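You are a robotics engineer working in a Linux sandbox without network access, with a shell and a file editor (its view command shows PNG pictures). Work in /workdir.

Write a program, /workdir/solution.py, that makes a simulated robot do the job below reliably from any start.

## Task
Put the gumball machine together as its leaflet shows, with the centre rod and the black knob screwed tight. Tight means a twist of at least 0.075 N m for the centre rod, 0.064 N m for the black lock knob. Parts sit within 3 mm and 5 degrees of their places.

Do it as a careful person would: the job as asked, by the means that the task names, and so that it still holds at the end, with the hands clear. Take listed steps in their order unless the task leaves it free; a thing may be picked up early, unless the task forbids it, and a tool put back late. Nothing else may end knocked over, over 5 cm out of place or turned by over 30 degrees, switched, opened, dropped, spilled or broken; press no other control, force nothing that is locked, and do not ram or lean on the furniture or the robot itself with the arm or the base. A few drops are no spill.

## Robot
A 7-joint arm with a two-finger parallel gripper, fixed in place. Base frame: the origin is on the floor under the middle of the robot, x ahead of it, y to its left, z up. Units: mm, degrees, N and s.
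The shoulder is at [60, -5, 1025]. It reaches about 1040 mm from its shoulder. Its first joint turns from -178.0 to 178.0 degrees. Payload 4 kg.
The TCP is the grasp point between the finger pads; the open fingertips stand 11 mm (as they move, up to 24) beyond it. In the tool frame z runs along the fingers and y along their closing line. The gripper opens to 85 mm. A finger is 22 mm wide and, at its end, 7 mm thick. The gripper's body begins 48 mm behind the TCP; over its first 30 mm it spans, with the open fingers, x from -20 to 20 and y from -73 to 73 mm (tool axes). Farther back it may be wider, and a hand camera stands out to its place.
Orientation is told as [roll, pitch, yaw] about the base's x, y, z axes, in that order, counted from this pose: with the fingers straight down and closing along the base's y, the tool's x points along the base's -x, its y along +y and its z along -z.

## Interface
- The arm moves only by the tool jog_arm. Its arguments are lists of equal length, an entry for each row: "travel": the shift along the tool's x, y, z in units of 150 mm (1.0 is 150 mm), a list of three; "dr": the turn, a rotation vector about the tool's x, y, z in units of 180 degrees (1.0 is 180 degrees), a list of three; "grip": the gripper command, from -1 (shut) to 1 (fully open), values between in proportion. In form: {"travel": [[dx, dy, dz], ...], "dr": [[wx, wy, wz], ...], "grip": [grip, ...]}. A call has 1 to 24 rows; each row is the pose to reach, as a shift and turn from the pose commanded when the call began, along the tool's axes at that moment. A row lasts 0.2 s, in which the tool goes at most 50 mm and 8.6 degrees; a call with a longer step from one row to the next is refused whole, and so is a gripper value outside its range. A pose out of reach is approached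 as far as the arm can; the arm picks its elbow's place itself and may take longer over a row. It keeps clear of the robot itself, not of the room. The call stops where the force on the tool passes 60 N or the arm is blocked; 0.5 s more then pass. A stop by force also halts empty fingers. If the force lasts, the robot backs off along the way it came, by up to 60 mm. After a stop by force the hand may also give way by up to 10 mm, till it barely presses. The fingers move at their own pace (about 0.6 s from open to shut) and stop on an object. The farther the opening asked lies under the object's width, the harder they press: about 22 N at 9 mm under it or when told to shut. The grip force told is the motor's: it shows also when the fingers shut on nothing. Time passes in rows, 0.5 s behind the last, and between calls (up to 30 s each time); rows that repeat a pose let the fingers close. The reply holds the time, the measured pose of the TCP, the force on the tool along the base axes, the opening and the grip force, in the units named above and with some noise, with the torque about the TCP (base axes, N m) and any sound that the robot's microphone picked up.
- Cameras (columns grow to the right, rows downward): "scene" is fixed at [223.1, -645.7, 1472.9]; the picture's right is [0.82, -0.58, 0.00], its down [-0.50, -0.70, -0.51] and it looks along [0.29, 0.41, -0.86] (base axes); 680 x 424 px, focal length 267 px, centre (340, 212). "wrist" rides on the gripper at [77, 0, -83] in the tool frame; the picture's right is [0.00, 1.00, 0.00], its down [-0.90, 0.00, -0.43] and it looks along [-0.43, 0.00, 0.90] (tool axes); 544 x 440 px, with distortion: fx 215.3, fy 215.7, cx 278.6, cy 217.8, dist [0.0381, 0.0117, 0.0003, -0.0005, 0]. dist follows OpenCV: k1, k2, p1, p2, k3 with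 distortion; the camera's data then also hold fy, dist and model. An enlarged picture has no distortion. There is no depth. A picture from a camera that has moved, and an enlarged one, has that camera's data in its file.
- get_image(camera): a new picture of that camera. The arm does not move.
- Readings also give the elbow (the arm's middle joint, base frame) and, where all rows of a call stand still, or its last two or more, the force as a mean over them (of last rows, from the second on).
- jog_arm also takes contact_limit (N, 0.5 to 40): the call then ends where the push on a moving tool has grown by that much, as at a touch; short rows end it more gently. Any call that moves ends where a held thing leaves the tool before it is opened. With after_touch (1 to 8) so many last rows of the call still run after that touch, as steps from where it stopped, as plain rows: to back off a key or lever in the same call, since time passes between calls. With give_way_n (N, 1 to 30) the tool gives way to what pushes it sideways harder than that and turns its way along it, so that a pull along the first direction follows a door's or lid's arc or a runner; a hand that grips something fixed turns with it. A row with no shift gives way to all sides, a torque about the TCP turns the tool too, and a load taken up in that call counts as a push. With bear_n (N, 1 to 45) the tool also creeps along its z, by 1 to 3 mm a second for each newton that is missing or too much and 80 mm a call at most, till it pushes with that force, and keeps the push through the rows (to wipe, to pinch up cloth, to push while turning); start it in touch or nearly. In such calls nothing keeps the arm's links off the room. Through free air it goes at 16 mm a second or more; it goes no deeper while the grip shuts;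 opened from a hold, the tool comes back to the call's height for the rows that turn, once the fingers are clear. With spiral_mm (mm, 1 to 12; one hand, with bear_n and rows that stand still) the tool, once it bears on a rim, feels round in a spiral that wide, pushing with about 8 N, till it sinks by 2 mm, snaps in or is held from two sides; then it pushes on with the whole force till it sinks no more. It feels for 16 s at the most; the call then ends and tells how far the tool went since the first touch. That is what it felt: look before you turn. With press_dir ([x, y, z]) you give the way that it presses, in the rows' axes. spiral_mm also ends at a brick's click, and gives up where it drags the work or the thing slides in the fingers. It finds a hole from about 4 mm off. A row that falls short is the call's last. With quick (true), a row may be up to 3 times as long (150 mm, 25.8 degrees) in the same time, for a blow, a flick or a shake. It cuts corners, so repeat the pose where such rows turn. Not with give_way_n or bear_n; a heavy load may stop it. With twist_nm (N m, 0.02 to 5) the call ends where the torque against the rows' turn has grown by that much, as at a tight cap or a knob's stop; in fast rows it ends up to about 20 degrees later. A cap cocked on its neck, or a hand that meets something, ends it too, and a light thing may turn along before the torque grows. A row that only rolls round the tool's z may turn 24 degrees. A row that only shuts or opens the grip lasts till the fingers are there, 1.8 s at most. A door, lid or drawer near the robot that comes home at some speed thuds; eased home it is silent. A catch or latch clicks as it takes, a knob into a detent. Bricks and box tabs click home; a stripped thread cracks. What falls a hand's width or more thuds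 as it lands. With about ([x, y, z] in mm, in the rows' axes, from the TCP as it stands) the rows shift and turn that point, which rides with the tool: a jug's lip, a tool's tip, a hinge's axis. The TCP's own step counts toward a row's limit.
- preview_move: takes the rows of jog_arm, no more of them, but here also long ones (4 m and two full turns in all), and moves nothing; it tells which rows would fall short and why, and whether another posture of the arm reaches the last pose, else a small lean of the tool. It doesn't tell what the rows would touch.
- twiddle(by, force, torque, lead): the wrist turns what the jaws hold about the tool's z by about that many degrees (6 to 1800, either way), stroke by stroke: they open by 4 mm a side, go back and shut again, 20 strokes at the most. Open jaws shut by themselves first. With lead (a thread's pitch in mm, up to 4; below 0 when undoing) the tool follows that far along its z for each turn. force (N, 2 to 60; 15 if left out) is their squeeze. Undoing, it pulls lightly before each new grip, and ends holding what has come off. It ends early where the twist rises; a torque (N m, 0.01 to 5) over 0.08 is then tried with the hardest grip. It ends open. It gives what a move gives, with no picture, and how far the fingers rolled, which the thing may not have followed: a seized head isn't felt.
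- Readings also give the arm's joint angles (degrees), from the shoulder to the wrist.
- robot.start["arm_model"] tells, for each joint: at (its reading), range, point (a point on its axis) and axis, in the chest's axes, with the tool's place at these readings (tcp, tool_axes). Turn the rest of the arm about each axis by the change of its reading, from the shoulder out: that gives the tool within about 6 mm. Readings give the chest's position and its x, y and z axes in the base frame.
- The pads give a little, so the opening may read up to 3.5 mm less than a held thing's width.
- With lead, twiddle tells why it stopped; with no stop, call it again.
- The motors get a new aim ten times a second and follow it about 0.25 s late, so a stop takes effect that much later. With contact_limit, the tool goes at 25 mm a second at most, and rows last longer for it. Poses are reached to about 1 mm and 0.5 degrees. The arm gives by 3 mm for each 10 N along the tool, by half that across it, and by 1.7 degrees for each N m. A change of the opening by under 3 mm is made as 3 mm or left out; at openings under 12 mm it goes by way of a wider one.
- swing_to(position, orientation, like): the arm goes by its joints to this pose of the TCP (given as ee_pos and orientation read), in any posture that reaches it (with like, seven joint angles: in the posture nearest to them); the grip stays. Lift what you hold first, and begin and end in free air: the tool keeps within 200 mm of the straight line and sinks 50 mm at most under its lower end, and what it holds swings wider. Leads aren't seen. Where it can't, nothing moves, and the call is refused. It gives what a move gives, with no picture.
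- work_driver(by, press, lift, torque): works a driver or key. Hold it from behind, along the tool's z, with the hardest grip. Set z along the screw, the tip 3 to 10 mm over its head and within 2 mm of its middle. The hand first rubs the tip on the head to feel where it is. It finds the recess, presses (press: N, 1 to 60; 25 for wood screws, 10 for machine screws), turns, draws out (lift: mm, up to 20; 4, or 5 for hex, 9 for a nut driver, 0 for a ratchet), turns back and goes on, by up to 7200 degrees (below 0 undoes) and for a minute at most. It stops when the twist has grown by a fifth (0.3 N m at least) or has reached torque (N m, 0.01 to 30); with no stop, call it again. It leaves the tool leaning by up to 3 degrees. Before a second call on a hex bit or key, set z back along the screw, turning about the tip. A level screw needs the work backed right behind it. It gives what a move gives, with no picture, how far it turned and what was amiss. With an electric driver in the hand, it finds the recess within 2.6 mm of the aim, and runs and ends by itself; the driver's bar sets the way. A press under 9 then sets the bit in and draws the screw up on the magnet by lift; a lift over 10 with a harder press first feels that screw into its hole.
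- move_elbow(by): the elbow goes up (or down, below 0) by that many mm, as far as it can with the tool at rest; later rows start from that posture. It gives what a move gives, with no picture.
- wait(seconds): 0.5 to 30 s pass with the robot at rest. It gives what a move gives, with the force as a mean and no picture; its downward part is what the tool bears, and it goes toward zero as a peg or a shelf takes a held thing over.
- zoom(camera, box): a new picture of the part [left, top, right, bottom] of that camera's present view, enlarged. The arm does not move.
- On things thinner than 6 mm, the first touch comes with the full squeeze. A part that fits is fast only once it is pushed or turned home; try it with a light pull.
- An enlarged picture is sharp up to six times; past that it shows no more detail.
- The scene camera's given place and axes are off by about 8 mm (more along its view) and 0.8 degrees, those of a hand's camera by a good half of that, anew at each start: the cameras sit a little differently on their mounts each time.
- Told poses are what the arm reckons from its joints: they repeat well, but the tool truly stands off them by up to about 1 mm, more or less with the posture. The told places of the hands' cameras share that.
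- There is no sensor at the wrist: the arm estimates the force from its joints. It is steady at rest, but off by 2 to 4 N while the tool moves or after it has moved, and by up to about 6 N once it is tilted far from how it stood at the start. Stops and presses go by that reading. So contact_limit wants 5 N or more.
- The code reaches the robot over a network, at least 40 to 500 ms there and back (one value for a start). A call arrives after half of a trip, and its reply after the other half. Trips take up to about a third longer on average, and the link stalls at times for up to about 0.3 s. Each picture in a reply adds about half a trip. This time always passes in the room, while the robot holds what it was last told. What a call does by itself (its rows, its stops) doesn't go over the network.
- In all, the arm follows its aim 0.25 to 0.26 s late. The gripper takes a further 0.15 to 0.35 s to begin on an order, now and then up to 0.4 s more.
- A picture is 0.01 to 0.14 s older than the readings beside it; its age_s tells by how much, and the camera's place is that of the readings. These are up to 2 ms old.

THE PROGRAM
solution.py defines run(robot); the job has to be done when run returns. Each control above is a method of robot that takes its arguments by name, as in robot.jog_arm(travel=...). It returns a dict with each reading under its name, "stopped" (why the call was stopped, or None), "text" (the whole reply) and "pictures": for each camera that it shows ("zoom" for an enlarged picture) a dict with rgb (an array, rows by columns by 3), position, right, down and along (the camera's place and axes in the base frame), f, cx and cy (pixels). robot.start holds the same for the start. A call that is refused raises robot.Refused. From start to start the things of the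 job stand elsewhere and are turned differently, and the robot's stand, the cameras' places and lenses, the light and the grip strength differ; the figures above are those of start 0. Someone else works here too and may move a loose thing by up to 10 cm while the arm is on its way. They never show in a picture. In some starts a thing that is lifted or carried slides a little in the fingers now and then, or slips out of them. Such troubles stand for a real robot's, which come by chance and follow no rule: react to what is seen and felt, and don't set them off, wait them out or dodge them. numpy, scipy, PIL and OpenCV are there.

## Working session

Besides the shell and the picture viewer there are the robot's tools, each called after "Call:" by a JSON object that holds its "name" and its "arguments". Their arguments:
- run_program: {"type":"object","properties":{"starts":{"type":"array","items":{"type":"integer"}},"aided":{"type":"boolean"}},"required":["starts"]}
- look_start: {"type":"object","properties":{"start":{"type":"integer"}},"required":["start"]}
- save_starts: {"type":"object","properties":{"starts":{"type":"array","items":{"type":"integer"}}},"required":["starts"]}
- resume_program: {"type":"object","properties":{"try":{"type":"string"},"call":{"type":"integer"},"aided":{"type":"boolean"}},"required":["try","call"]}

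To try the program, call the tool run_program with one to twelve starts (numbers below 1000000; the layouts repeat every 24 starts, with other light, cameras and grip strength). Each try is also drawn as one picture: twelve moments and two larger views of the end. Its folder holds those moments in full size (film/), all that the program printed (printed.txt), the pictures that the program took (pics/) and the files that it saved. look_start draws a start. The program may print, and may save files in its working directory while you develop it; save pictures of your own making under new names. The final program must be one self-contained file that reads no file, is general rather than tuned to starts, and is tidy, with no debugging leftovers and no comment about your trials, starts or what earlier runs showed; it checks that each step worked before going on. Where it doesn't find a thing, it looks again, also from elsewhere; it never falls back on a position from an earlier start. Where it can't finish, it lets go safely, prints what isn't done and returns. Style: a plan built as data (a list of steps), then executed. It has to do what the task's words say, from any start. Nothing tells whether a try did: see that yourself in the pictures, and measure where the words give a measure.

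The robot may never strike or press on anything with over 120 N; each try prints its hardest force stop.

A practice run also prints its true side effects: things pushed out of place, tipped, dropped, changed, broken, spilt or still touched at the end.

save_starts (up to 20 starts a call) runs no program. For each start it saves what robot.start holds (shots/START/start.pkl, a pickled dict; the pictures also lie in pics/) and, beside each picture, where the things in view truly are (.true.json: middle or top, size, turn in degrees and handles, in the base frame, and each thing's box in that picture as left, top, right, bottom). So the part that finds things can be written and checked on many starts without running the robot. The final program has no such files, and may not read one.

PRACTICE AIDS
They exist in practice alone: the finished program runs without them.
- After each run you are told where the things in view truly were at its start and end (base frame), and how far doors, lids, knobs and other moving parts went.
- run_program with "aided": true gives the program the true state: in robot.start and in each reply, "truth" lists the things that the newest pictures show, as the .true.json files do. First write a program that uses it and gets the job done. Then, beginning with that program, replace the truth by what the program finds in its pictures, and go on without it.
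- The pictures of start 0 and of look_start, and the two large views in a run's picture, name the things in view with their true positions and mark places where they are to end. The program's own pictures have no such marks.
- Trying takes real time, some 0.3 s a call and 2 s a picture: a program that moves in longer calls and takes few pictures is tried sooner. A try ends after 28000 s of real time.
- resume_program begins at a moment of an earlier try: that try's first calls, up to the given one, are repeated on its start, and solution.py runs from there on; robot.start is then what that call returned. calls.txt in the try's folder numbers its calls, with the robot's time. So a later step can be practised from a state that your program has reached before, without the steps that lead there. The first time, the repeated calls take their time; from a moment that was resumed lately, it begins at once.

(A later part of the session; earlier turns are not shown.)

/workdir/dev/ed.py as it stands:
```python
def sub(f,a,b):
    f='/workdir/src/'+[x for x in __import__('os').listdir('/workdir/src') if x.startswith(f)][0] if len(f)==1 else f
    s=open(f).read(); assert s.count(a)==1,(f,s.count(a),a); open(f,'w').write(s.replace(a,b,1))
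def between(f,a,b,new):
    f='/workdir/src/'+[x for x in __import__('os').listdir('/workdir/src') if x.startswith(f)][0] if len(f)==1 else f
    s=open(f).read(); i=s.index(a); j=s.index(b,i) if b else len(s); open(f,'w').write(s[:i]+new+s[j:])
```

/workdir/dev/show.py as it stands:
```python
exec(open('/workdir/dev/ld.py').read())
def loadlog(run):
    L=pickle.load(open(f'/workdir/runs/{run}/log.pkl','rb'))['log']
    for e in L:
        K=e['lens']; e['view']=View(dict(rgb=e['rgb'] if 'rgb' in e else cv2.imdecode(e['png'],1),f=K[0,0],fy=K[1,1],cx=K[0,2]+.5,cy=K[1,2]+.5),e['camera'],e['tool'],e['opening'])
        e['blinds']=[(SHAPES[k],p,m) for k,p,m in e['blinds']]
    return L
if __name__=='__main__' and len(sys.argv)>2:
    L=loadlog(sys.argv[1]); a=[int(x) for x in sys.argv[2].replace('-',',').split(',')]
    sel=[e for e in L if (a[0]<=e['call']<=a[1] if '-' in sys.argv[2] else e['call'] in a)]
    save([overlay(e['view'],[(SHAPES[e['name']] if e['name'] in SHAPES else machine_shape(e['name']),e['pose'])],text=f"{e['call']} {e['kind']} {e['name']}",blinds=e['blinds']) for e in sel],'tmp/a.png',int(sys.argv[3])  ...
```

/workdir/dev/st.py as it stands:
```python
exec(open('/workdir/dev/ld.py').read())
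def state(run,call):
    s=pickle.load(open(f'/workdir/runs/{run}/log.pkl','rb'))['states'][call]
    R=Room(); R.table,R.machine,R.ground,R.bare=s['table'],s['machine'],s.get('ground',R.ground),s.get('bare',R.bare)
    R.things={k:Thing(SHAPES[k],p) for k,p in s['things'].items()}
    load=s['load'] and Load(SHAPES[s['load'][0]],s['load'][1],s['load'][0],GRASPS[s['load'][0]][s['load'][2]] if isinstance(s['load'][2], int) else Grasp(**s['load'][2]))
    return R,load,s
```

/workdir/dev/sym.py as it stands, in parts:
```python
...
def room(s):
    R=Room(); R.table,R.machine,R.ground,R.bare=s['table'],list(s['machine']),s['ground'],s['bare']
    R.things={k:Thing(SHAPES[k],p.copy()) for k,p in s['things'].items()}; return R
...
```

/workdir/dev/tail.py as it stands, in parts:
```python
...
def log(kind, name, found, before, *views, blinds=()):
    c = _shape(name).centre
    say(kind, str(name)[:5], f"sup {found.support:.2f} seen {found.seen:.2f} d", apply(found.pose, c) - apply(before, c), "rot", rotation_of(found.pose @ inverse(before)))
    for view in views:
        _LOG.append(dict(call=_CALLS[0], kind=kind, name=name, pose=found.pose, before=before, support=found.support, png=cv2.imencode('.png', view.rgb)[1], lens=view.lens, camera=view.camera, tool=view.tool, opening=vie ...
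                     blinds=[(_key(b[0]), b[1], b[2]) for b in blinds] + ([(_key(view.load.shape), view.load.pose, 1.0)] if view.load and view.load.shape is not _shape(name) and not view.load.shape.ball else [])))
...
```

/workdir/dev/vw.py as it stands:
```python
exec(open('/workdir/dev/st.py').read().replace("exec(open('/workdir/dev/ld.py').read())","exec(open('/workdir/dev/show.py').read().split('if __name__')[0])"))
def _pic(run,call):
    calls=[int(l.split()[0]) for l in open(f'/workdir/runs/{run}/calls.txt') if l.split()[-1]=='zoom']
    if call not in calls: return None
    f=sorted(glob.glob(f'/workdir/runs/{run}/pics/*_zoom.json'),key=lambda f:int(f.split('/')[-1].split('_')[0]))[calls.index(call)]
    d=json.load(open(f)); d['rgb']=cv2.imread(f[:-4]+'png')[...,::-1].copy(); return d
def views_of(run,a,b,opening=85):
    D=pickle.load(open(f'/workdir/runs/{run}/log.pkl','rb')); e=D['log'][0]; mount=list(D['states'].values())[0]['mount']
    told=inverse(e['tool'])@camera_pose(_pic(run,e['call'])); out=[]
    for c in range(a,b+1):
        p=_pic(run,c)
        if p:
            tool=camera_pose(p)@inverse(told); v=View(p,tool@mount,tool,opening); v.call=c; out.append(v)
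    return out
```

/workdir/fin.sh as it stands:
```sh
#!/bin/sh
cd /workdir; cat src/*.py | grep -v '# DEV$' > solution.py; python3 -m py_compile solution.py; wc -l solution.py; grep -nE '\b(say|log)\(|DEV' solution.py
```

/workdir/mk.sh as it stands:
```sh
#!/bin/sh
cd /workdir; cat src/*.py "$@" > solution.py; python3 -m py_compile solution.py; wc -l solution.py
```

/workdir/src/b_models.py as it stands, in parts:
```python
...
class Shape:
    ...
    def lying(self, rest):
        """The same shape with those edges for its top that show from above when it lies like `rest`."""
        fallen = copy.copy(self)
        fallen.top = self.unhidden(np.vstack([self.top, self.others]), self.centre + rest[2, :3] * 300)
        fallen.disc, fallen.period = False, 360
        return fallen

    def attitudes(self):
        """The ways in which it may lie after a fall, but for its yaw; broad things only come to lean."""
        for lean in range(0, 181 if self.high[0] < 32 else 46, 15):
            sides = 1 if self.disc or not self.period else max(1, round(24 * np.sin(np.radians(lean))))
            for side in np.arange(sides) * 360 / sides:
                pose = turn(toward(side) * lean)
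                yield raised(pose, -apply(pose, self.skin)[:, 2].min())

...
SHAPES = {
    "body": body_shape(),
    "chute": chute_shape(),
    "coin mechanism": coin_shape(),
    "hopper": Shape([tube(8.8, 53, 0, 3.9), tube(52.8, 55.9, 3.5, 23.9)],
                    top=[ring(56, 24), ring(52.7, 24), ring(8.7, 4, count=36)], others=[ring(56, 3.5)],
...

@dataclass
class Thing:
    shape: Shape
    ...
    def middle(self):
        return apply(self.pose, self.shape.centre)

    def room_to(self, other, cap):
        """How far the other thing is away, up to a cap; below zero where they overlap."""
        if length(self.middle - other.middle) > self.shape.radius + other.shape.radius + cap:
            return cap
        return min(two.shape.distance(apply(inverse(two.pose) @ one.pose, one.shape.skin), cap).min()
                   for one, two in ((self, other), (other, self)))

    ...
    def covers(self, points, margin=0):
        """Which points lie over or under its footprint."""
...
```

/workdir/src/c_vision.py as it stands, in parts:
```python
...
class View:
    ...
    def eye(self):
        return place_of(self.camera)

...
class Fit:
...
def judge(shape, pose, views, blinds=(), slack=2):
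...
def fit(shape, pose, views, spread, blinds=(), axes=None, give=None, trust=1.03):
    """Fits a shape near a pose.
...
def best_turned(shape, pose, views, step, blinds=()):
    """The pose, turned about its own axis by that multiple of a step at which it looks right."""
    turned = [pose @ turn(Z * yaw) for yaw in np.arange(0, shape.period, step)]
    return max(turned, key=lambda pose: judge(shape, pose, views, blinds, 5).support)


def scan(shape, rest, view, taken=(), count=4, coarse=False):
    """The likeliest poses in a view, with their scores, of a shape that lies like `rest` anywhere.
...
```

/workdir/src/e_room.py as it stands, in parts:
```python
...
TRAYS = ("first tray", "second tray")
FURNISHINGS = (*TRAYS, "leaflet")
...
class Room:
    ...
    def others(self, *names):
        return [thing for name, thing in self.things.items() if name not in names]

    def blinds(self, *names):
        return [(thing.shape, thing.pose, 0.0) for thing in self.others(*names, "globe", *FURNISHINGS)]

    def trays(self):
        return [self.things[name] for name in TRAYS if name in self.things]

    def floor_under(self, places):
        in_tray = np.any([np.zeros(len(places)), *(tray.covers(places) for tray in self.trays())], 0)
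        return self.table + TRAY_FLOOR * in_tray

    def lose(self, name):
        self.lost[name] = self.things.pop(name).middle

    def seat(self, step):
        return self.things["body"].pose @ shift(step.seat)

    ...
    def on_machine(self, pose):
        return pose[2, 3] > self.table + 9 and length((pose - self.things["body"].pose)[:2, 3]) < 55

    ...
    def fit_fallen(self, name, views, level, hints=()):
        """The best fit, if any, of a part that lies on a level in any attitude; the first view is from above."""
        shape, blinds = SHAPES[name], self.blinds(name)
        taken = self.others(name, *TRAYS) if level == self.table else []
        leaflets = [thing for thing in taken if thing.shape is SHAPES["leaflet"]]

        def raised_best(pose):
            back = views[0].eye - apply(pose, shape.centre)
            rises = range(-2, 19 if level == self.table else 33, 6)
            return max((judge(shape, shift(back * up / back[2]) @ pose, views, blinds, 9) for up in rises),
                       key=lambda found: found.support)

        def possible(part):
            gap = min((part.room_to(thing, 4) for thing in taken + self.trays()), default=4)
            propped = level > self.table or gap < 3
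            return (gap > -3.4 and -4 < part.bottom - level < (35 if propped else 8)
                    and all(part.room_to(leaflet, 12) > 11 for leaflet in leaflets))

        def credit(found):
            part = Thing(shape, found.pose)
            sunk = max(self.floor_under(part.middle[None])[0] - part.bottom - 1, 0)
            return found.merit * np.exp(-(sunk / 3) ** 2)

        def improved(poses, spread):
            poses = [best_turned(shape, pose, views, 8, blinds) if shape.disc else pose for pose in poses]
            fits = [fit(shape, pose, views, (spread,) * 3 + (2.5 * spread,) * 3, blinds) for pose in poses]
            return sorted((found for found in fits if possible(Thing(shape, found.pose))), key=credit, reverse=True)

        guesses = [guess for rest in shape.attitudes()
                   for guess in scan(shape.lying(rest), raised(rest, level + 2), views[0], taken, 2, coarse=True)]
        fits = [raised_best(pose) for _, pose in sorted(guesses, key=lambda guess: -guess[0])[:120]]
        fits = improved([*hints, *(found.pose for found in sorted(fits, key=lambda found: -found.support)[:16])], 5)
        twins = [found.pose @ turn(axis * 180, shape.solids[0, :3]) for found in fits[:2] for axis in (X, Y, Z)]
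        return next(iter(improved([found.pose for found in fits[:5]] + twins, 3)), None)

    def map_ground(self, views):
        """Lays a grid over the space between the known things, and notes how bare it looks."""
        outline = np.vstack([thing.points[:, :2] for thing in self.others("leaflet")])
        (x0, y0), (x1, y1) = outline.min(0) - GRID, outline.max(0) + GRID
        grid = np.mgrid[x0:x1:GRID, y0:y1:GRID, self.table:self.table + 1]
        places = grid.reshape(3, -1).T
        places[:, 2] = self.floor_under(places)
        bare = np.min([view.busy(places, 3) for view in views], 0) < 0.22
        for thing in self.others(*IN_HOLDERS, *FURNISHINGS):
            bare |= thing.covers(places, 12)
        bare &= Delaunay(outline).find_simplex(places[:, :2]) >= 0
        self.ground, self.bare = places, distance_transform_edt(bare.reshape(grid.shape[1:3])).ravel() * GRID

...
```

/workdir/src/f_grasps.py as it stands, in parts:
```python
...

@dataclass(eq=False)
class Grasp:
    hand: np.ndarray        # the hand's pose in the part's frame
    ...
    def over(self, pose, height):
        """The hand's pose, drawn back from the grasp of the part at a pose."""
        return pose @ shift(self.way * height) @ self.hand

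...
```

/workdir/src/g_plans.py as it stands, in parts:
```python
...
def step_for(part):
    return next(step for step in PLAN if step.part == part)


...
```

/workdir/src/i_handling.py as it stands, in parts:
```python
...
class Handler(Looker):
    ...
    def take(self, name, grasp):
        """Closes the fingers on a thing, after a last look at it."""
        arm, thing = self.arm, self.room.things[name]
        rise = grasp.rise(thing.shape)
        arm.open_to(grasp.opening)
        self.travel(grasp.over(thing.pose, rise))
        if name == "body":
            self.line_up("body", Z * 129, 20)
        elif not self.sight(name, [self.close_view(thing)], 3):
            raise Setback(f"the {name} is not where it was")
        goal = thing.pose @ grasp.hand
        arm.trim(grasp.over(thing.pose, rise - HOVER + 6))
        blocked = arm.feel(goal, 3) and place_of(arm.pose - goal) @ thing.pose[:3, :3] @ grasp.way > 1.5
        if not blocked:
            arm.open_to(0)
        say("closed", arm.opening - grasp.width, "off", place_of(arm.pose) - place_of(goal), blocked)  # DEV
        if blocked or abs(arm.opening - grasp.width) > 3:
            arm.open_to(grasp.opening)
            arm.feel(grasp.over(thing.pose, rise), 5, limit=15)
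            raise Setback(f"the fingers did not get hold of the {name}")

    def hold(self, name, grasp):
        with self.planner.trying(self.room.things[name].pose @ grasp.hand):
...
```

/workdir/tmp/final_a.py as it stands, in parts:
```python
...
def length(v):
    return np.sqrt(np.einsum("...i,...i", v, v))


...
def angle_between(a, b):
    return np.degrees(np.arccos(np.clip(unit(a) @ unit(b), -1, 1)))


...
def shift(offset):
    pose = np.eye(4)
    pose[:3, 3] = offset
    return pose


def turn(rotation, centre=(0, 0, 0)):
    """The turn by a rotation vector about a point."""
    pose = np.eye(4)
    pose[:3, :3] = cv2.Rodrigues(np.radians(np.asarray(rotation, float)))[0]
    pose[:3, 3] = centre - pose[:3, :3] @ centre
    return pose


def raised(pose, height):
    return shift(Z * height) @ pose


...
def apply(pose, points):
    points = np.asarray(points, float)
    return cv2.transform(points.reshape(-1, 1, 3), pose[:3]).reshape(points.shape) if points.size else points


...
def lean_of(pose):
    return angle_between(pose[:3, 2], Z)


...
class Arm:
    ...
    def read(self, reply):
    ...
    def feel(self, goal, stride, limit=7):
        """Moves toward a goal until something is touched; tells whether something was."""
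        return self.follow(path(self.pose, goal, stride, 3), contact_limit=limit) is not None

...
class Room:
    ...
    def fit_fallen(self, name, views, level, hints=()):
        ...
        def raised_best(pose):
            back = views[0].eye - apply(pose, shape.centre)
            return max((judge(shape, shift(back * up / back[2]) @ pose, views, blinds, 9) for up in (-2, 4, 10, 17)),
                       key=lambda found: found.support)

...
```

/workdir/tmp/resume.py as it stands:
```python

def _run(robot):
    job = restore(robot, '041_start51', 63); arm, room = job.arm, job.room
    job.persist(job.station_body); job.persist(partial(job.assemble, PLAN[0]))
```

View /workdir/tmp/a.png

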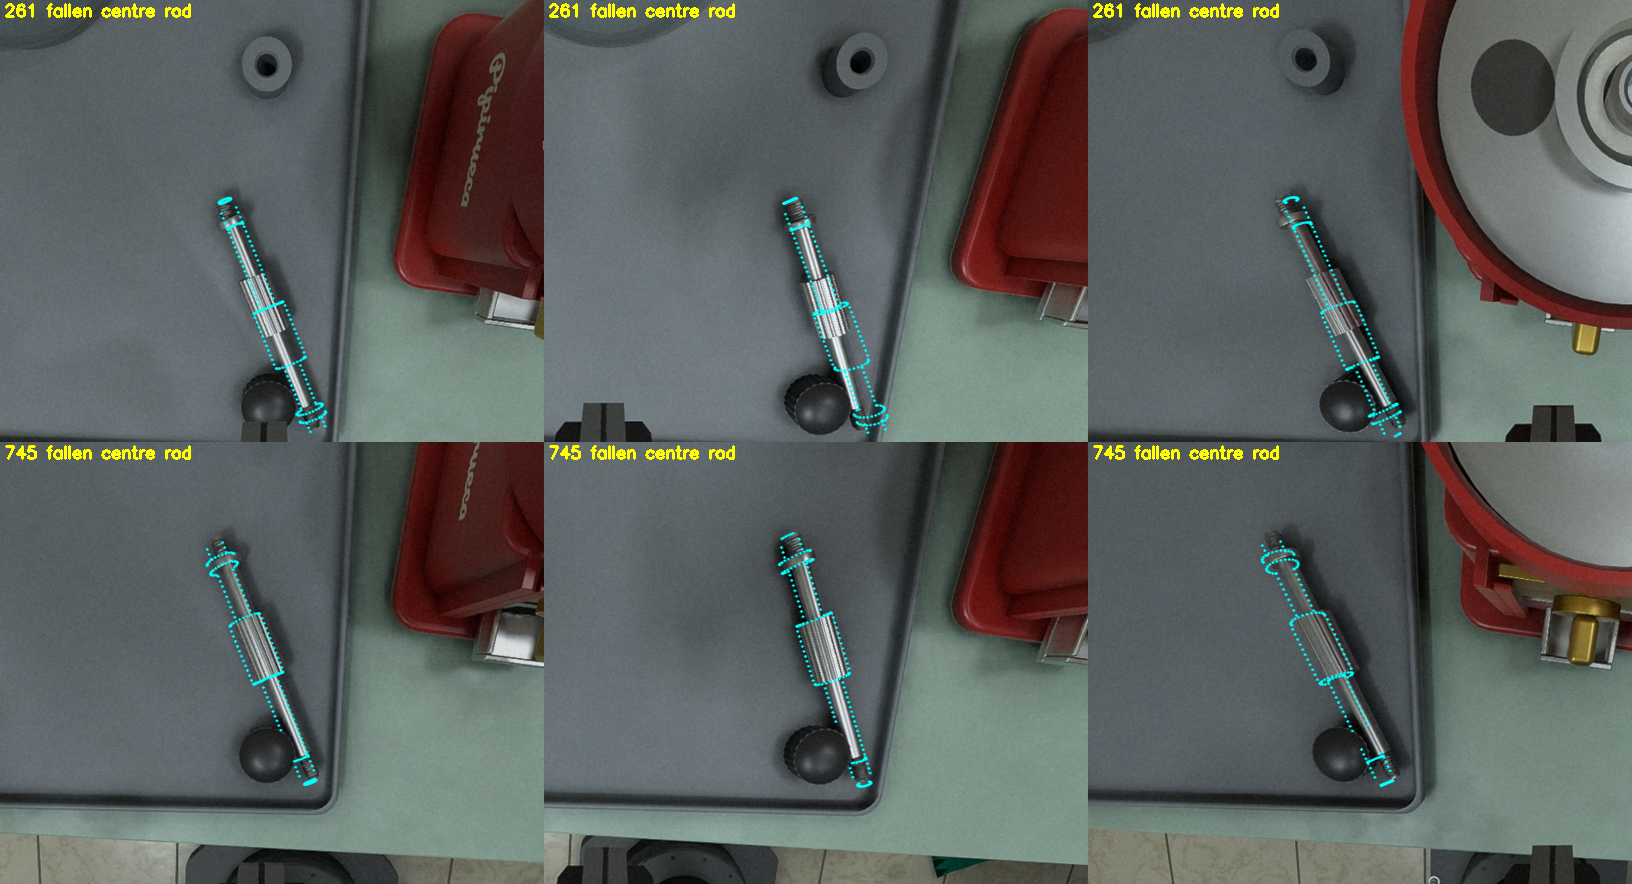

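```bash
cd /workdir; cat > tmp/e.py <<'EOF'
exec(open('/workdir/dev/ed.py').read())
between('e','''        shape, blinds = SHAPES[name], self.blinds(name)
        taken = self.others(name, *TRAYS) if level''','''    def map_ground''','''        shape, blinds = SHAPES[name], self.blinds(name)
        taken = self.others(name, *TRAYS) if level == self.table else []
        loose = self.others(*self.machine, *FURNISHINGS)
        leaflets = [thing for thing in taken if thing.shape is SHAPES["leaflet"]]

        def raised_best(pose):
            back = views[0].eye - apply(pose, shape.centre)
            rises = range(-2, 19 if level == self.table else 33, 6)
            return max((judge(shape, shift(back * up / back[2]) @ pose, views, blinds, 9) for up in rises),
                       key=lambda found: found.support)

        def may_touch(part, thing):
            """A loose thing may have been nudged out of its known place by the fall."""
            return part.room_to(thing, 0) > -3.4 or thing in loose and not thing.covers(part.middle[None]).any()

        def possible(part):
            near = [thing for thing in taken + self.trays() if part.room_to(thing, 4) < 3]
            return (-4 < part.bottom - level < (35 if near or level > self.table else 8)
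                    and all(may_touch(part, thing) for thing in near)
                    and all(part.room_to(leaflet, 12) > 11 for leaflet in leaflets))

        def credit(found):
            part = Thing(shape, found.pose)
            sunk = max(self.floor_under(part.middle[None])[0] - part.bottom - 1, 0)
            return found.merit * np.exp(-(sunk / 3) ** 2)

        def improved(poses, spread):
            poses = [best_turned(shape, pose, views, 8, blinds) if shape.disc else pose for pose in poses]
            fits = [fit(shape, pose, views, (spread,) * 3 + (2.5 * spread,) * 3, blinds) for pose in poses]
            return sorted((found for found in fits if possible(Thing(shape, found.pose))), key=credit, reverse=True)

        rests = list(shape.attitudes())
        guesses = [guess for rest in rests for guess in
                   scan(shape.lying(rest), raised(rest, level + 2), views[0], taken, 2 + 100 // len(rests), coarse=True)]
        fits = [raised_best(pose) for _, pose in sorted(guesses, key=lambda guess: -guess[0])[:120]]
        fits = improved([*hints, *(found.pose for found in sorted(fits, key=lambda found: -found.support)[:16])], 5)
        twins = [found.pose @ turn(axis * 180, shape.solids[0, :3]) for found in fits[:2] for axis in (X, Y, Z)]
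        fits = improved([found.pose for found in fits[:5]] + twins, 3)
        return next(iter(improved([found.pose for found in fits[:2]], 1.5)), None)

''')
sub('b','''@dataclass
class Thing:''','''@dataclass(eq=False)
class Thing:''')
sub('h','''@dataclass
class Load''','''@dataclass(eq=False)
class Load''')
EOF
python3 tmp/e.py; cat > tmp/w.py <<'EOF'
exec(open('/workdir/dev/vw.py').read())
cases=[(r,c,'centre rod',p,s) for r,c,p,s in pickle.load(open('tmp/rods.pkl','rb')) if c in (261,267,365,373,447,739,413,498,598,392,287,293,381,518,530)]
cases+=[('045_start97',490,'globe',None,0.258)]
for run,c,name,true,sup in cases[int(sys.argv[1])::2]:
    shape=SHAPES[name]; E=[e for e in loadlog(run) if e['call']==c and e['kind']=='fallen']
    D=pickle.load(open(f'/workdir/runs/{run}/log.pkl','rb')); R=state(run,max(k for k in D['states'] if k<=c))[0]; R.things.pop(name,None)
    level=R.table if true is not None else R.seat(step_for(name))[2,3]
    t0=time.time(); f=R.fit_fallen(name,[e['view'] for e in E],level)
    if true is None: print(run,c,f.support,lean_of(f.pose),f'{time.time()-t0:.0f}s'); continue
    print(run,c,f'true {sup:.2f} old {E[0]["support"]:.2f} new {f.support:.2f} off {length(apply(f.pose-true,shape.centre)):.0f} {angle_between(f.pose[:3,2],true[:3,2]):.0f} {time.time()-t0:.0f}s',flush=True)
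EOF
(python3 tmp/w.py 0 > tmp/w0.txt 2>&1 &) ; python3 tmp/w.py 1 > tmp/w1.txt 2>&1; sleep 15; sort tmp/w0.txt tmp/w1.txt
```

```text
                                                                ^^^^^^^^^
    print(run,c,f'true {sup:.2f} old {E[0]["support"]:.2f} new {f.support:.2f} off {length(apply(f.pose-true,shape.centre)):.0f} {angle_between(f.pose[:3,2],true[:3,2]):.0f} {time.time()-t0:.0f}s',flush=True)
  File "/workdir/tmp/w.py", line 10, in <module>
045_start112 293 true 0.26 old 0.22 new 0.22 off 101 84 19s
045_start112 518 true 0.31 old 0.20 new 0.20 off 44 31 19s
045_start96 413 true 0.59 old 0.20 new 0.21 off 201 109 24s
045_start96 498 true 0.55 old 0.13 new 0.21 off 19 163 24s
045_start97 490 0.22978381651573074 0.3216722155863936 22s
045_start98 261 true 0.34 old 0.21 new 0.33 off 3 1 26s
045_start98 267 true 0.30 old 0.19 new 0.30 off 0 1 26s
045_start98 365 true 0.37 old 0.19 new 0.37 off 0 0 26s
045_start98 373 true 0.29 old 0.16 new 0.29 off 1 1 28s
045_start98 447 true 0.34 old 0.22 new 0.35 off 0 0 26s
045_start98 739 true 0.37 old 0.31 new 0.37 off 0 0 27s
045_start99 392 true 0.30 old 0.30 new 0.30 off 0 1 25s
AttributeError: 'NoneType' object has no attribute 'support'
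Traceback (most recent call last):
```

```bash
cd /workdir; cat > tmp/e.py <<'EOF'
exec(open('/workdir/dev/ed.py').read())
sub('e','''            rises = range(-2, 19 if level == self.table else 33, 6)
            return max((judge(shape, shift(back * up / back[2]) @ pose, views, blinds, 9) for up in rises),''','''            return max((judge(shape, shift(back * up / back[2]) @ pose, views, blinds, 9) for up in (-2, 4, 10, 17)),''')
sub('e','''(35 if near or level > self.table else 8)''','''(35 if near or on_machine else 16 if name == "centre rod" else 8)''')
sub('e','''        shape, blinds = SHAPES[name], self.blinds(name)
        taken = self.others(name, *TRAYS) if level == self.table else []
        loose''','''        shape, blinds, on_machine = SHAPES[name], self.blinds(name), level > self.table
        taken = [] if on_machine else self.others(name, *TRAYS)
        loose''')
sub('e','''        rests = list(shape.attitudes())
        guesses = [guess for rest in rests for guess in
                   scan(shape.lying(rest), raised(rest, level + 2), views[0], taken, 2 + 100 // len(rests), coarse=True)]
''','''        rests = [raised(rest, level + up) for rest in shape.attitudes() for up in ((2, 17) if on_machine else (2,))]
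        guesses = [guess for rest in rests
                   for guess in scan(shape.lying(rest), rest, views[0], taken, 2 + 100 // len(rests), coarse=True)]
''')
sub('e','''        return next(iter(improved([found.pose for found in fits[:2]], 1.5)), None)''','''        return max(fits + improved([found.pose for found in fits[:2]], 1.5), key=credit, default=None)''')
sub('/workdir/tmp/w.py','(261,267,365,373,447,739,413,498,598,392,287,293,381,518,530)','(413,498,598,287,381,530,524)')
EOF
python3 tmp/e.py; (python3 tmp/w.py 0 > tmp/w0.txt 2>&1 &) ; python3 tmp/w.py 1 > tmp/w1.txt 2>&1; sleep 10; sort tmp/w0.txt tmp/w1.txt
```

```text
045_start112 287 true 0.27 old 0.28 new 0.28 off 3 1 23s
045_start112 381 true 0.30 old 0.18 new 0.20 off 77 86 19s
045_start112 524 true 0.31 old 0.31 new 0.32 off 0 0 20s
045_start112 530 true 0.27 old 0.19 new 0.27 off 1 2 21s
045_start96 413 true 0.59 old 0.20 new 0.59 off 0 0 23s
045_start96 498 true 0.55 old 0.13 new 0.55 off 0 0 22s
045_start96 598 true 0.58 old 0.42 new 0.59 off 0 0 24s
045_start97 490 0.2568203694795272 31.642537665389213 34s
```

```bash
cd /workdir; cat dev/r.sh; cat > tmp/w.py <<'EOF'
exec(open('/workdir/dev/vw.py').read())
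runs=[f.split('/')[-2] for f in sorted(glob.glob('/workdir/runs/04[1345]_*/log.pkl'))]
for run in runs[int(sys.argv[1])::2]:
    D=pickle.load(open(f'/workdir/runs/{run}/log.pkl','rb'))
    keys=sorted({(e['call'],e['name']) for e in D['log'] if e['kind']=='fallen' and e['support']>SHAPES[e['name']].sure and e['name']!='centre rod'})
    if not keys: continue
    L=loadlog(run)
    for c,name in keys[::max(1,len(keys)//3)][:4]:
        shape=SHAPES[name]; E=[e for e in L if e['call']==c and e['kind']=='fallen']; old=E[0]['pose']
        earlier=[k for k in D['states'] if k<=c]
        if not earlier: continue
        R=state(run,max(earlier))[0]; R.things.pop(name,None)
        level=R.table if Thing(shape,old).bottom<R.table+40 and not R.on_machine(old) else R.seat(step_for(name))[2,3]
        t0=time.time(); f=R.fit_fallen(name,[e['view'] for e in E],level) or Fit(np.eye(4))
        print(run,c,name[:6],f'old {E[0]["support"]:.2f} new {f.support:.2f} off {length(apply(f.pose-old,shape.centre)):.0f} {angle_between(f.pose[:3,2],old[:3,2]):.0f} lean {lean_of(old):.0f} {time.time()-t0:.0f}s',flush=True)
EOF
(nice python3 tmp/w.py 0 > tmp/w0.txt 2>&1 &) ; (nice python3 tmp/w.py 1 > tmp/w1.txt 2>&1 &); dev/r.sh 045_start97 480
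```

```text
#!/bin/sh
# r.sh RUN CALL [file with extra code using job]: builds a solution that resumes
cd /workdir
{ echo; echo "def _run(robot):"; echo "    job = restore(robot, '$1', $2); arm, room = job.arm, job.room"; 
if [ -n "$3" ]; then sed 's/^/    /' "$3"; else echo "    _go(job)"; fi; } > tmp/resume.py
./mk.sh dev/tail.py tmp/resume.py
2372 solution.py
```

Call:
{"name": "resume_program", "arguments": {"try": "runs/045_start97", "call": 480}}

```text
start 97: the program ran to its end; ended at 1816 s after 299 calls; force stops 0; side effects: none; picture: runs/046_start97/film.png
truly, at the start (base frame, mm): red machine body middle [298.0, -568.0, 804.0], turned -142.0 degrees; gumball chute middle [86.0, -553.0, 761.0], turned 32.0 degrees; coin mechanism middle [156.0, -622.0, 767.0], turned -134.0 degrees; red hopper middle [366.0, -286.0, 756.0], turned 54.0 degrees; white dosing wheel middle [155.0, -801.0, 755.0], turned 42.0 degrees; silver brush plate middle [38.0, -669.0, 751.0], turned -134.0 degrees; clear globe middle [469.0, -431.0, 796.0], turned -140.0 degrees; red globe lid middle [230.0, -692.0, 757.0], turned -134.0 degrees; centre rod middle [379.0, -453.0, 812.0], turned -139.0 degrees; black lock knob middle [417.0, -515.0, 753.0], turned -80.0 degrees; orange t-shirt middle [639.0, -225.0, 766.0], its own corners (two of the hem, then the upper outer ends) [[657.0, -218.0, 741.0], [591.0, -201.0, 741.0], [550.0, -191.0, 745.0], [737.0, -230.0, 741.0]], the middle of its top edge [557.0, -144.0, 741.0], 24% lying open; grey parts tray middle [413.0, -377.0, 749.0], turned -139.0 degrees; yellow plug middle [768.0, -100.0, 748.0], turned -135.0 degrees
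truly, at the end (base frame, mm): red machine body middle [298.0, -568.0, 804.0], turned -142.0 degrees; gumball chute middle [260.0, -521.0, 769.0], turned -142.0 degrees; coin mechanism middle [260.0, -522.0, 810.0], turned -142.0 degrees; red hopper middle [299.0, -571.0, 847.0], turned 27.0 degrees; white dosing wheel middle [299.0, -571.0, 850.0], turned 99.0 degrees; silver brush plate middle [300.0, -570.0, 856.0], turned -142.0 degrees; clear globe middle [300.0, -570.0, 903.0], turned -163.0 degrees; red globe lid middle [300.0, -571.0, 962.0], turned -110.0 degrees; black lock knob middle [300.0, -570.0, 986.0], turned 171.0 degrees; grey parts tray middle [413.0, -377.0, 749.0], turned -139.0 degrees
truly, parts that move: drawer lock key turns from 0 (shut) to 90 (open) degrees: 0 at the start, 0 to 0 on the way, 0 at the end
[490] SHOW found globe [ 299.6 -570.9  929.2] lean 0.0
Setback: the fingers did not get hold of the globe.
Setback: the fingers did not get hold of the globe.
Setback: the fingers did not get hold of the globe.
Setback: the fingers did not get hold of the globe.
Setback: the fingers did not get hold of the globe.
[571] SHOW found globe [ 298.9 -571.1  931.3] lean 0.0
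[580] STOP jog_arm stopped in row 1: the held thing left the tool; the commande F [0.0, -1
Setback: the fingers did not get hold of the globe.
Setback: the fingers did not get hold of the globe.
Setback: the fingers did not get hold of the globe.
Setback: the fingers did not get hold of the globe.
[652] REACH [-74  53 -16  35   6  97 143] [308.2, -568.4, 993.2] [3.4, 7.6, -101.5] ["out 
Setback: the fingers did not get hold of the globe.
Setback: the globe is not where it was.
[672] SHOW found globe [ 295.5 -569.9  938.6] lean 32.8
FINISHED
real 1319 cpu 137 MB 171
```

```bash
cd /workdir; cat tmp/w0.txt tmp/w1.txt | awk '{ if ($9>3 || $10>8 || $7<$5-0.02) print; else n++ } END {print n, "same"}'; cat > tmp/e.py <<'EOF'
exec(open('/workdir/dev/ed.py').read())
between('e','''        def possible(part):''','''        def credit(found):''','''        def possible(part):
            if on_machine:
                return -4 < part.bottom - level < 35 and any(part.room_to(self.things[under], 6) < 5 for under in self.machine)
            near = [thing for thing in taken + self.trays() if part.room_to(thing, 4) < 3]
            return (-4 < part.bottom - level < (35 if near else 16 if name == "centre rod" else 8)
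                    and all(may_touch(part, thing) for thing in near)
                    and all(part.room_to(leaflet, 12) > 11 for leaflet in leaflets))

''')
EOF
python3 tmp/e.py; cat > tmp/x.py <<'EOF'
exec(open('/workdir/dev/vw.py').read())
name='globe'; shape=SHAPES[name]; R=state('045_start97',480)[0]; R.things.pop(name,None); level=R.seat(step_for(name))[2,3]
for run,c in [('045_start97',490),('046_start97',490),('046_start97',571),('046_start97',672)][int(sys.argv[1])::2]:
    V=[e['view'] for e in loadlog(run) if e['call']==c and e['kind']=='fallen']
    for k in range(2):
        t0=time.time(); f=R.fit_fallen(name,V[k:]+V[:k],level); P=Thing(shape,f.pose)
        print(run,c,k,f'{f.support:.2f} lean {lean_of(f.pose):.0f}',P.middle,{n[:5]:round(float(P.room_to(R.things[n],9)),1) for n in R.machine[3:]},f'{time.time()-t0:.0f}s',flush=True)
EOF
(python3 tmp/x.py 0 > tmp/x0.txt 2>&1 &) ; python3 tmp/x.py 1 > tmp/x1.txt 2>&1; sleep 5; cat tmp/x0.txt tmp/x1.txt
```

```text
041_start33 174 coin m old 0.46 new 0.46 off 0 0 lean 6 23s
041_start33 195 coin m old 0.47 new 0.47 off 0 0 lean 7 27s
041_start33 213 coin m old 0.44 new 0.45 off 1 1 lean 4 25s
041_start50 682 knob old 0.53 new 0.64 off 3 173 lean 175 12s
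041_start50 1064 knob old 0.51 new 0.59 off 4 171 lean 176 11s
041_start56 91 chute old 0.44 new 0.45 off 4 2 lean 87 79s
041_start56 462 knob old 0.59 new 0.73 off 3 179 lean 178 12s
041_start61 150 coin m old 0.56 new 0.55 off 0 0 lean 7 25s
041_start63 70 chute old 0.44 new 0.45 off 15 1 lean 89 82s
041_start63 286 coin m old 0.55 new 0.55 off 0 0 lean 89 28s
041_start63 360 coin m old 0.58 new 0.58 off 0 0 lean 7 21s
043_start86 166 coin m old 0.56 new 0.56 off 0 0 lean 7 24s
041_start49 481 coin m old 0.48 new 0.48 off 0 0 lean 106 32s
041_start49 493 coin m old 0.50 new 0.50 off 0 0 lean 106 36s
041_start53 112 coin m old 0.58 new 0.58 off 0 0 lean 90 29s
041_start53 619 coin m old 0.51 new 0.51 off 0 0 lean 4 24s
041_start53 1195 coin m old 0.52 new 0.52 off 0 0 lean 7 25s
041_start53 1675 coin m old 0.49 new 0.49 off 0 0 lean 7 23s
041_start62 189 coin m old 0.59 new 0.59 off 0 0 lean 4 24s
041_start64 159 coin m old 0.49 new 0.50 off 0 1 lean 6 26s
041_start64 166 coin m old 0.55 new 0.55 off 0 0 lean 7 24s
045_start102 161 coin m old 0.60 new 0.60 off 0 0 lean 7 24s
045_start109 379 knob old 0.63 new 0.60 off 1 5 lean 3 13s
045_start99 128 coin m old 0.54 new 0.54 off 0 0 lean 7 25s
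045_start99 158 coin m old 0.52 new 0.52 off 0 0 lean 7 22s
39 same
045_start97 490 0 0.26 lean 32 [ 298.09 -570.35  939.12] {'hoppe': 9.0, 'dosin': 7.5, 'brush': 4.7, 'centr': -1.0} 45s
045_start97 490 1 0.26 lean 32 [ 298.13 -570.37  939.11] {'hoppe': 9.0, 'dosin': 7.5, 'brush': 4.6, 'centr': -1.0} 44s
046_start97 571 0 0.19 lean 35 [ 298.39 -567.02  931.71] {'hoppe': 9.0, 'dosin': -0.1, 'brush': -0.3, 'centr': -3.0} 38s
046_start97 571 1 0.21 lean 28 [ 330.41 -556.86  918.84] {'hoppe': -1.1, 'dosin': 5.4, 'brush': 0.3, 'centr': -3.0} 39s
046_start97 490 0 0.24 lean 32 [ 298.52 -570.45  939.54] {'hoppe': 9.0, 'dosin': 7.8, 'brush': 5.2, 'centr': -0.5} 45s
046_start97 490 1 0.22 lean 30 [ 298.91 -570.18  937.95] {'hoppe': 9.0, 'dosin': 6.8, 'brush': 3.8, 'centr': -0.1} 46s
046_start97 672 0 0.27 lean 33 [ 295.61 -569.85  938.57] {'hoppe': 9.0, 'dosin': 7.5, 'brush': 4.0, 'centr': -1.8} 36s
046_start97 672 1 0.27 lean 33 [ 295.49 -569.88  938.57] {'hoppe': 9.0, 'dosin': 7.7, 'brush': 3.9, 'centr': -1.8} 38s
```

```bash
cd /workdir; cat > tmp/e.py <<'EOF'
exec(open('/workdir/dev/ed.py').read())
sub('e','''                return -4 < part.bottom - level < 35 and any(part.room_to(self.things[under], 6) < 5 for under in self.machine)
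''','''                borne = any(part.room_to(self.things[under], 6) < 5 for under in self.machine)
                return borne and -4 < part.bottom - level < 35
''')
sub('i','''            arm.feel(grasp.over(thing.pose, rise), 5, limit=15)
''','''            arm.feel(grasp.over(thing.pose, rise), 5, limit=15)
            if not blocked and name not in self.room.machine:
                self.room.lose(name)
''')
EOF
python3 tmp/e.py; dev/r.sh 045_start97 480
```

```text
2377 solution.py
```

Call:
{"name": "resume_program", "arguments": {"try": "runs/045_start97", "call": 480}}

```text
start 97: the program ran to its end; ended at 1502 s after 137 calls; force stops 0; side effects: none; picture: runs/047_start97/film.png
truly, at the start (base frame, mm): red machine body middle [298.0, -568.0, 804.0], turned -142.0 degrees; gumball chute middle [86.0, -553.0, 761.0], turned 32.0 degrees; coin mechanism middle [156.0, -622.0, 767.0], turned -134.0 degrees; red hopper middle [366.0, -286.0, 756.0], turned 54.0 degrees; white dosing wheel middle [155.0, -801.0, 755.0], turned 42.0 degrees; silver brush plate middle [38.0, -669.0, 751.0], turned -134.0 degrees; clear globe middle [469.0, -431.0, 796.0], turned -140.0 degrees; red globe lid middle [230.0, -692.0, 757.0], turned -134.0 degrees; centre rod middle [379.0, -453.0, 812.0], turned -139.0 degrees; black lock knob middle [417.0, -515.0, 753.0], turned -80.0 degrees; orange t-shirt middle [639.0, -225.0, 766.0], its own corners (two of the hem, then the upper outer ends) [[657.0, -218.0, 741.0], [591.0, -201.0, 741.0], [550.0, -191.0, 745.0], [737.0, -230.0, 741.0]], the middle of its top edge [557.0, -144.0, 741.0], 24% lying open; grey parts tray middle [413.0, -377.0, 749.0], turned -139.0 degrees; yellow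 plug middle [768.0, -100.0, 748.0], turned -135.0 degrees
truly, at the end (base frame, mm): red machine body middle [298.0, -568.0, 804.0], turned -142.0 degrees; gumball chute middle [261.0, -521.0, 769.0], turned -142.0 degrees; coin mechanism middle [261.0, -521.0, 810.0], turned -142.0 degrees; red hopper middle [300.0, -570.0, 847.0], turned 27.0 degrees; white dosing wheel middle [300.0, -570.0, 850.0], turned 99.0 degrees; silver brush plate middle [301.0, -569.0, 856.0], turned -142.0 degrees; clear globe middle [300.0, -569.0, 903.0], turned -152.0 degrees; red globe lid middle [300.0, -570.0, 962.0], turned -131.0 degrees; black lock knob middle [300.0, -570.0, 986.0], turned 159.0 degrees; grey parts tray middle [413.0, -377.0, 749.0], turned -139.0 degrees
[490] SHOW found globe [ 298.2 -570.4  938.8] lean 31.7
[537] STOP jog_arm stopped in row 7: the held thing left the tool; the commande F [-0.5, -
Setback: the arm stopped on its way (stopped in row 7: the held thing left the tool; the commanded pose is now the measured one).
[548] SHOW found lid [ 226.8 -692.8  757.1] lean 0.0
FINISHED
real 900 cpu 55 MB 165
```

```bash
cd /workdir; ./fin.sh; grep -nE '.{121,}' solution.py; cp solution.py tmp/final_b.py; rm -rf tmp/src_048; cp -r src tmp/src_048; python3 - <<'EOF'
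import ast,builtins,re
src=open('/workdir/solution.py').read(); t=ast.parse(src)
defs=[n.name for n in ast.walk(t) if isinstance(n,(ast.FunctionDef,ast.ClassDef))]
defs+=[x.id for n in t.body if isinstance(n,ast.Assign) for g in n.targets for x in ast.walk(g) if isinstance(x,ast.Name)]
defs+=[a.asname or a.name for n in t.body if isinstance(n,(ast.Import,ast.ImportFrom)) for a in n.names]
print('unused',[d for d in defs if len(re.findall(r'\b'+d+r'\b',src))<2])
stores={n.id for n in ast.walk(t) if isinstance(n,ast.Name) and isinstance(n.ctx,ast.Store)}|{a.arg for n in ast.walk(t) if isinstance(n,ast.arguments) for a in [*n.args,*n.kwonlyargs,*filter(None,[n.vararg,n.kwarg])]}|{n.name for n in ast.walk(t) if isinstance(n,ast.ExceptHandler)}
print('undefined',{n.id for n in ast.walk(t) if isinstance(n,ast.Name)}-stores-set(defs)-set(dir(builtins)))
for f in ast.walk(t):
    if isinstance(f,ast.FunctionDef):
        st={n.id for n in ast.walk(f) if isinstance(n,ast.Name) and isinstance(n.ctx,ast.Store)}|{a.arg for a in f.args.args}; ld={n.id for n in ast.walk(f) if isinstance(n,ast.Name) and isinstance(n.ctx,ast.Load)}
        if st-ld-{'_','self'}: print(f.name,st-ld-{'_','self'})
EOF
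grep -n '#' solution.py | grep -v -- '-----' | cut -c1-150 | tail -45
```

```text
2279 solution.py
unused ['run']
undefined set()
shove_body {'goal'}
186:        self.top = np.vstack([np.zeros((0, 6)), *top])        # edges that always show from above
188:        self.pillars = pillars                                # (radius, z0, z1) of upright cylinders
189:        self.ball = ball                                      # (radius, z) of a glass sphere
190:        self.paint = paint                                    # the colour at the swatch's points
192:        self.period = period                                  # the turn after which it looks the same
193:        self.disc = disc                                      # round, but for some marks
194:        self.faint = faint                                    # with less support it counts as not seen
195:        self.sure = sure                                      # the support needed where it is not expected
488:        self.load = None        # the thing in the fingers
602:    support: float = 0.0    # how well the edges in view agree with the pictures, 0 to 1
603:    seen: float = 0.0       # the share of the edges that is in view
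604:    merit: float = 0.0      # the sum of what speaks for the pose, less what chance would give
1022:FRONT_SAG = 7           # by which a front part leans forward when it stands free
1036:        self.table = 740.0              # a common height, until the camera has measured it
1038:        self.machine = ["body"]         # the things that have been put together
1039:        self.lost = {}                  # where each missing thing was last known to be
1040:        self.ground = np.zeros((0, 3))  # places on the trays and between them
1041:        self.bare = np.zeros(0)         # how far around each of them nothing unknown lies
1216:    hand: np.ndarray        # the hand's pose in the part's frame
1217:    width: float            # of the part between the pads
1218:    opening: float          # of the fingers as they come and go
1219:    drawback: float         # how much less sure it is than the best
1220:    seats: bool             # whether it also serves to seat the part
1221:    slanting: bool = False  # whether the hand comes along its fingers rather than along the part's axis
1295:# Where a part that has fallen over can be pinched: the point, the closing line and the width.
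1307:# How far that point lies from the middle of the pads' width, and from their ends.
1354:    seat: tuple             # its place in the body's frame
1355:    entry: float            # the height over that place at which it meets the machine
1356:    onto: str = "body"      # the thing that it is lined up with
1357:    twist: float = 0.0      # N m at which it counts as tight, if it is screwed on
1395:    stops: list             # the poses that the part is taken to
1396:    ghosts: list            # what must have room for it
1425:        self.failed = []        # poses of the hand at which taking or leaving something has gone wrong
1426:        self.wedged = []        # parts for which there is no way out of the way
1623:    doubts: int = 0         # how often in a row the camera has not made it out
1884:        self.misses = 0         # how often in a row the machine did not show clearly from over it
```

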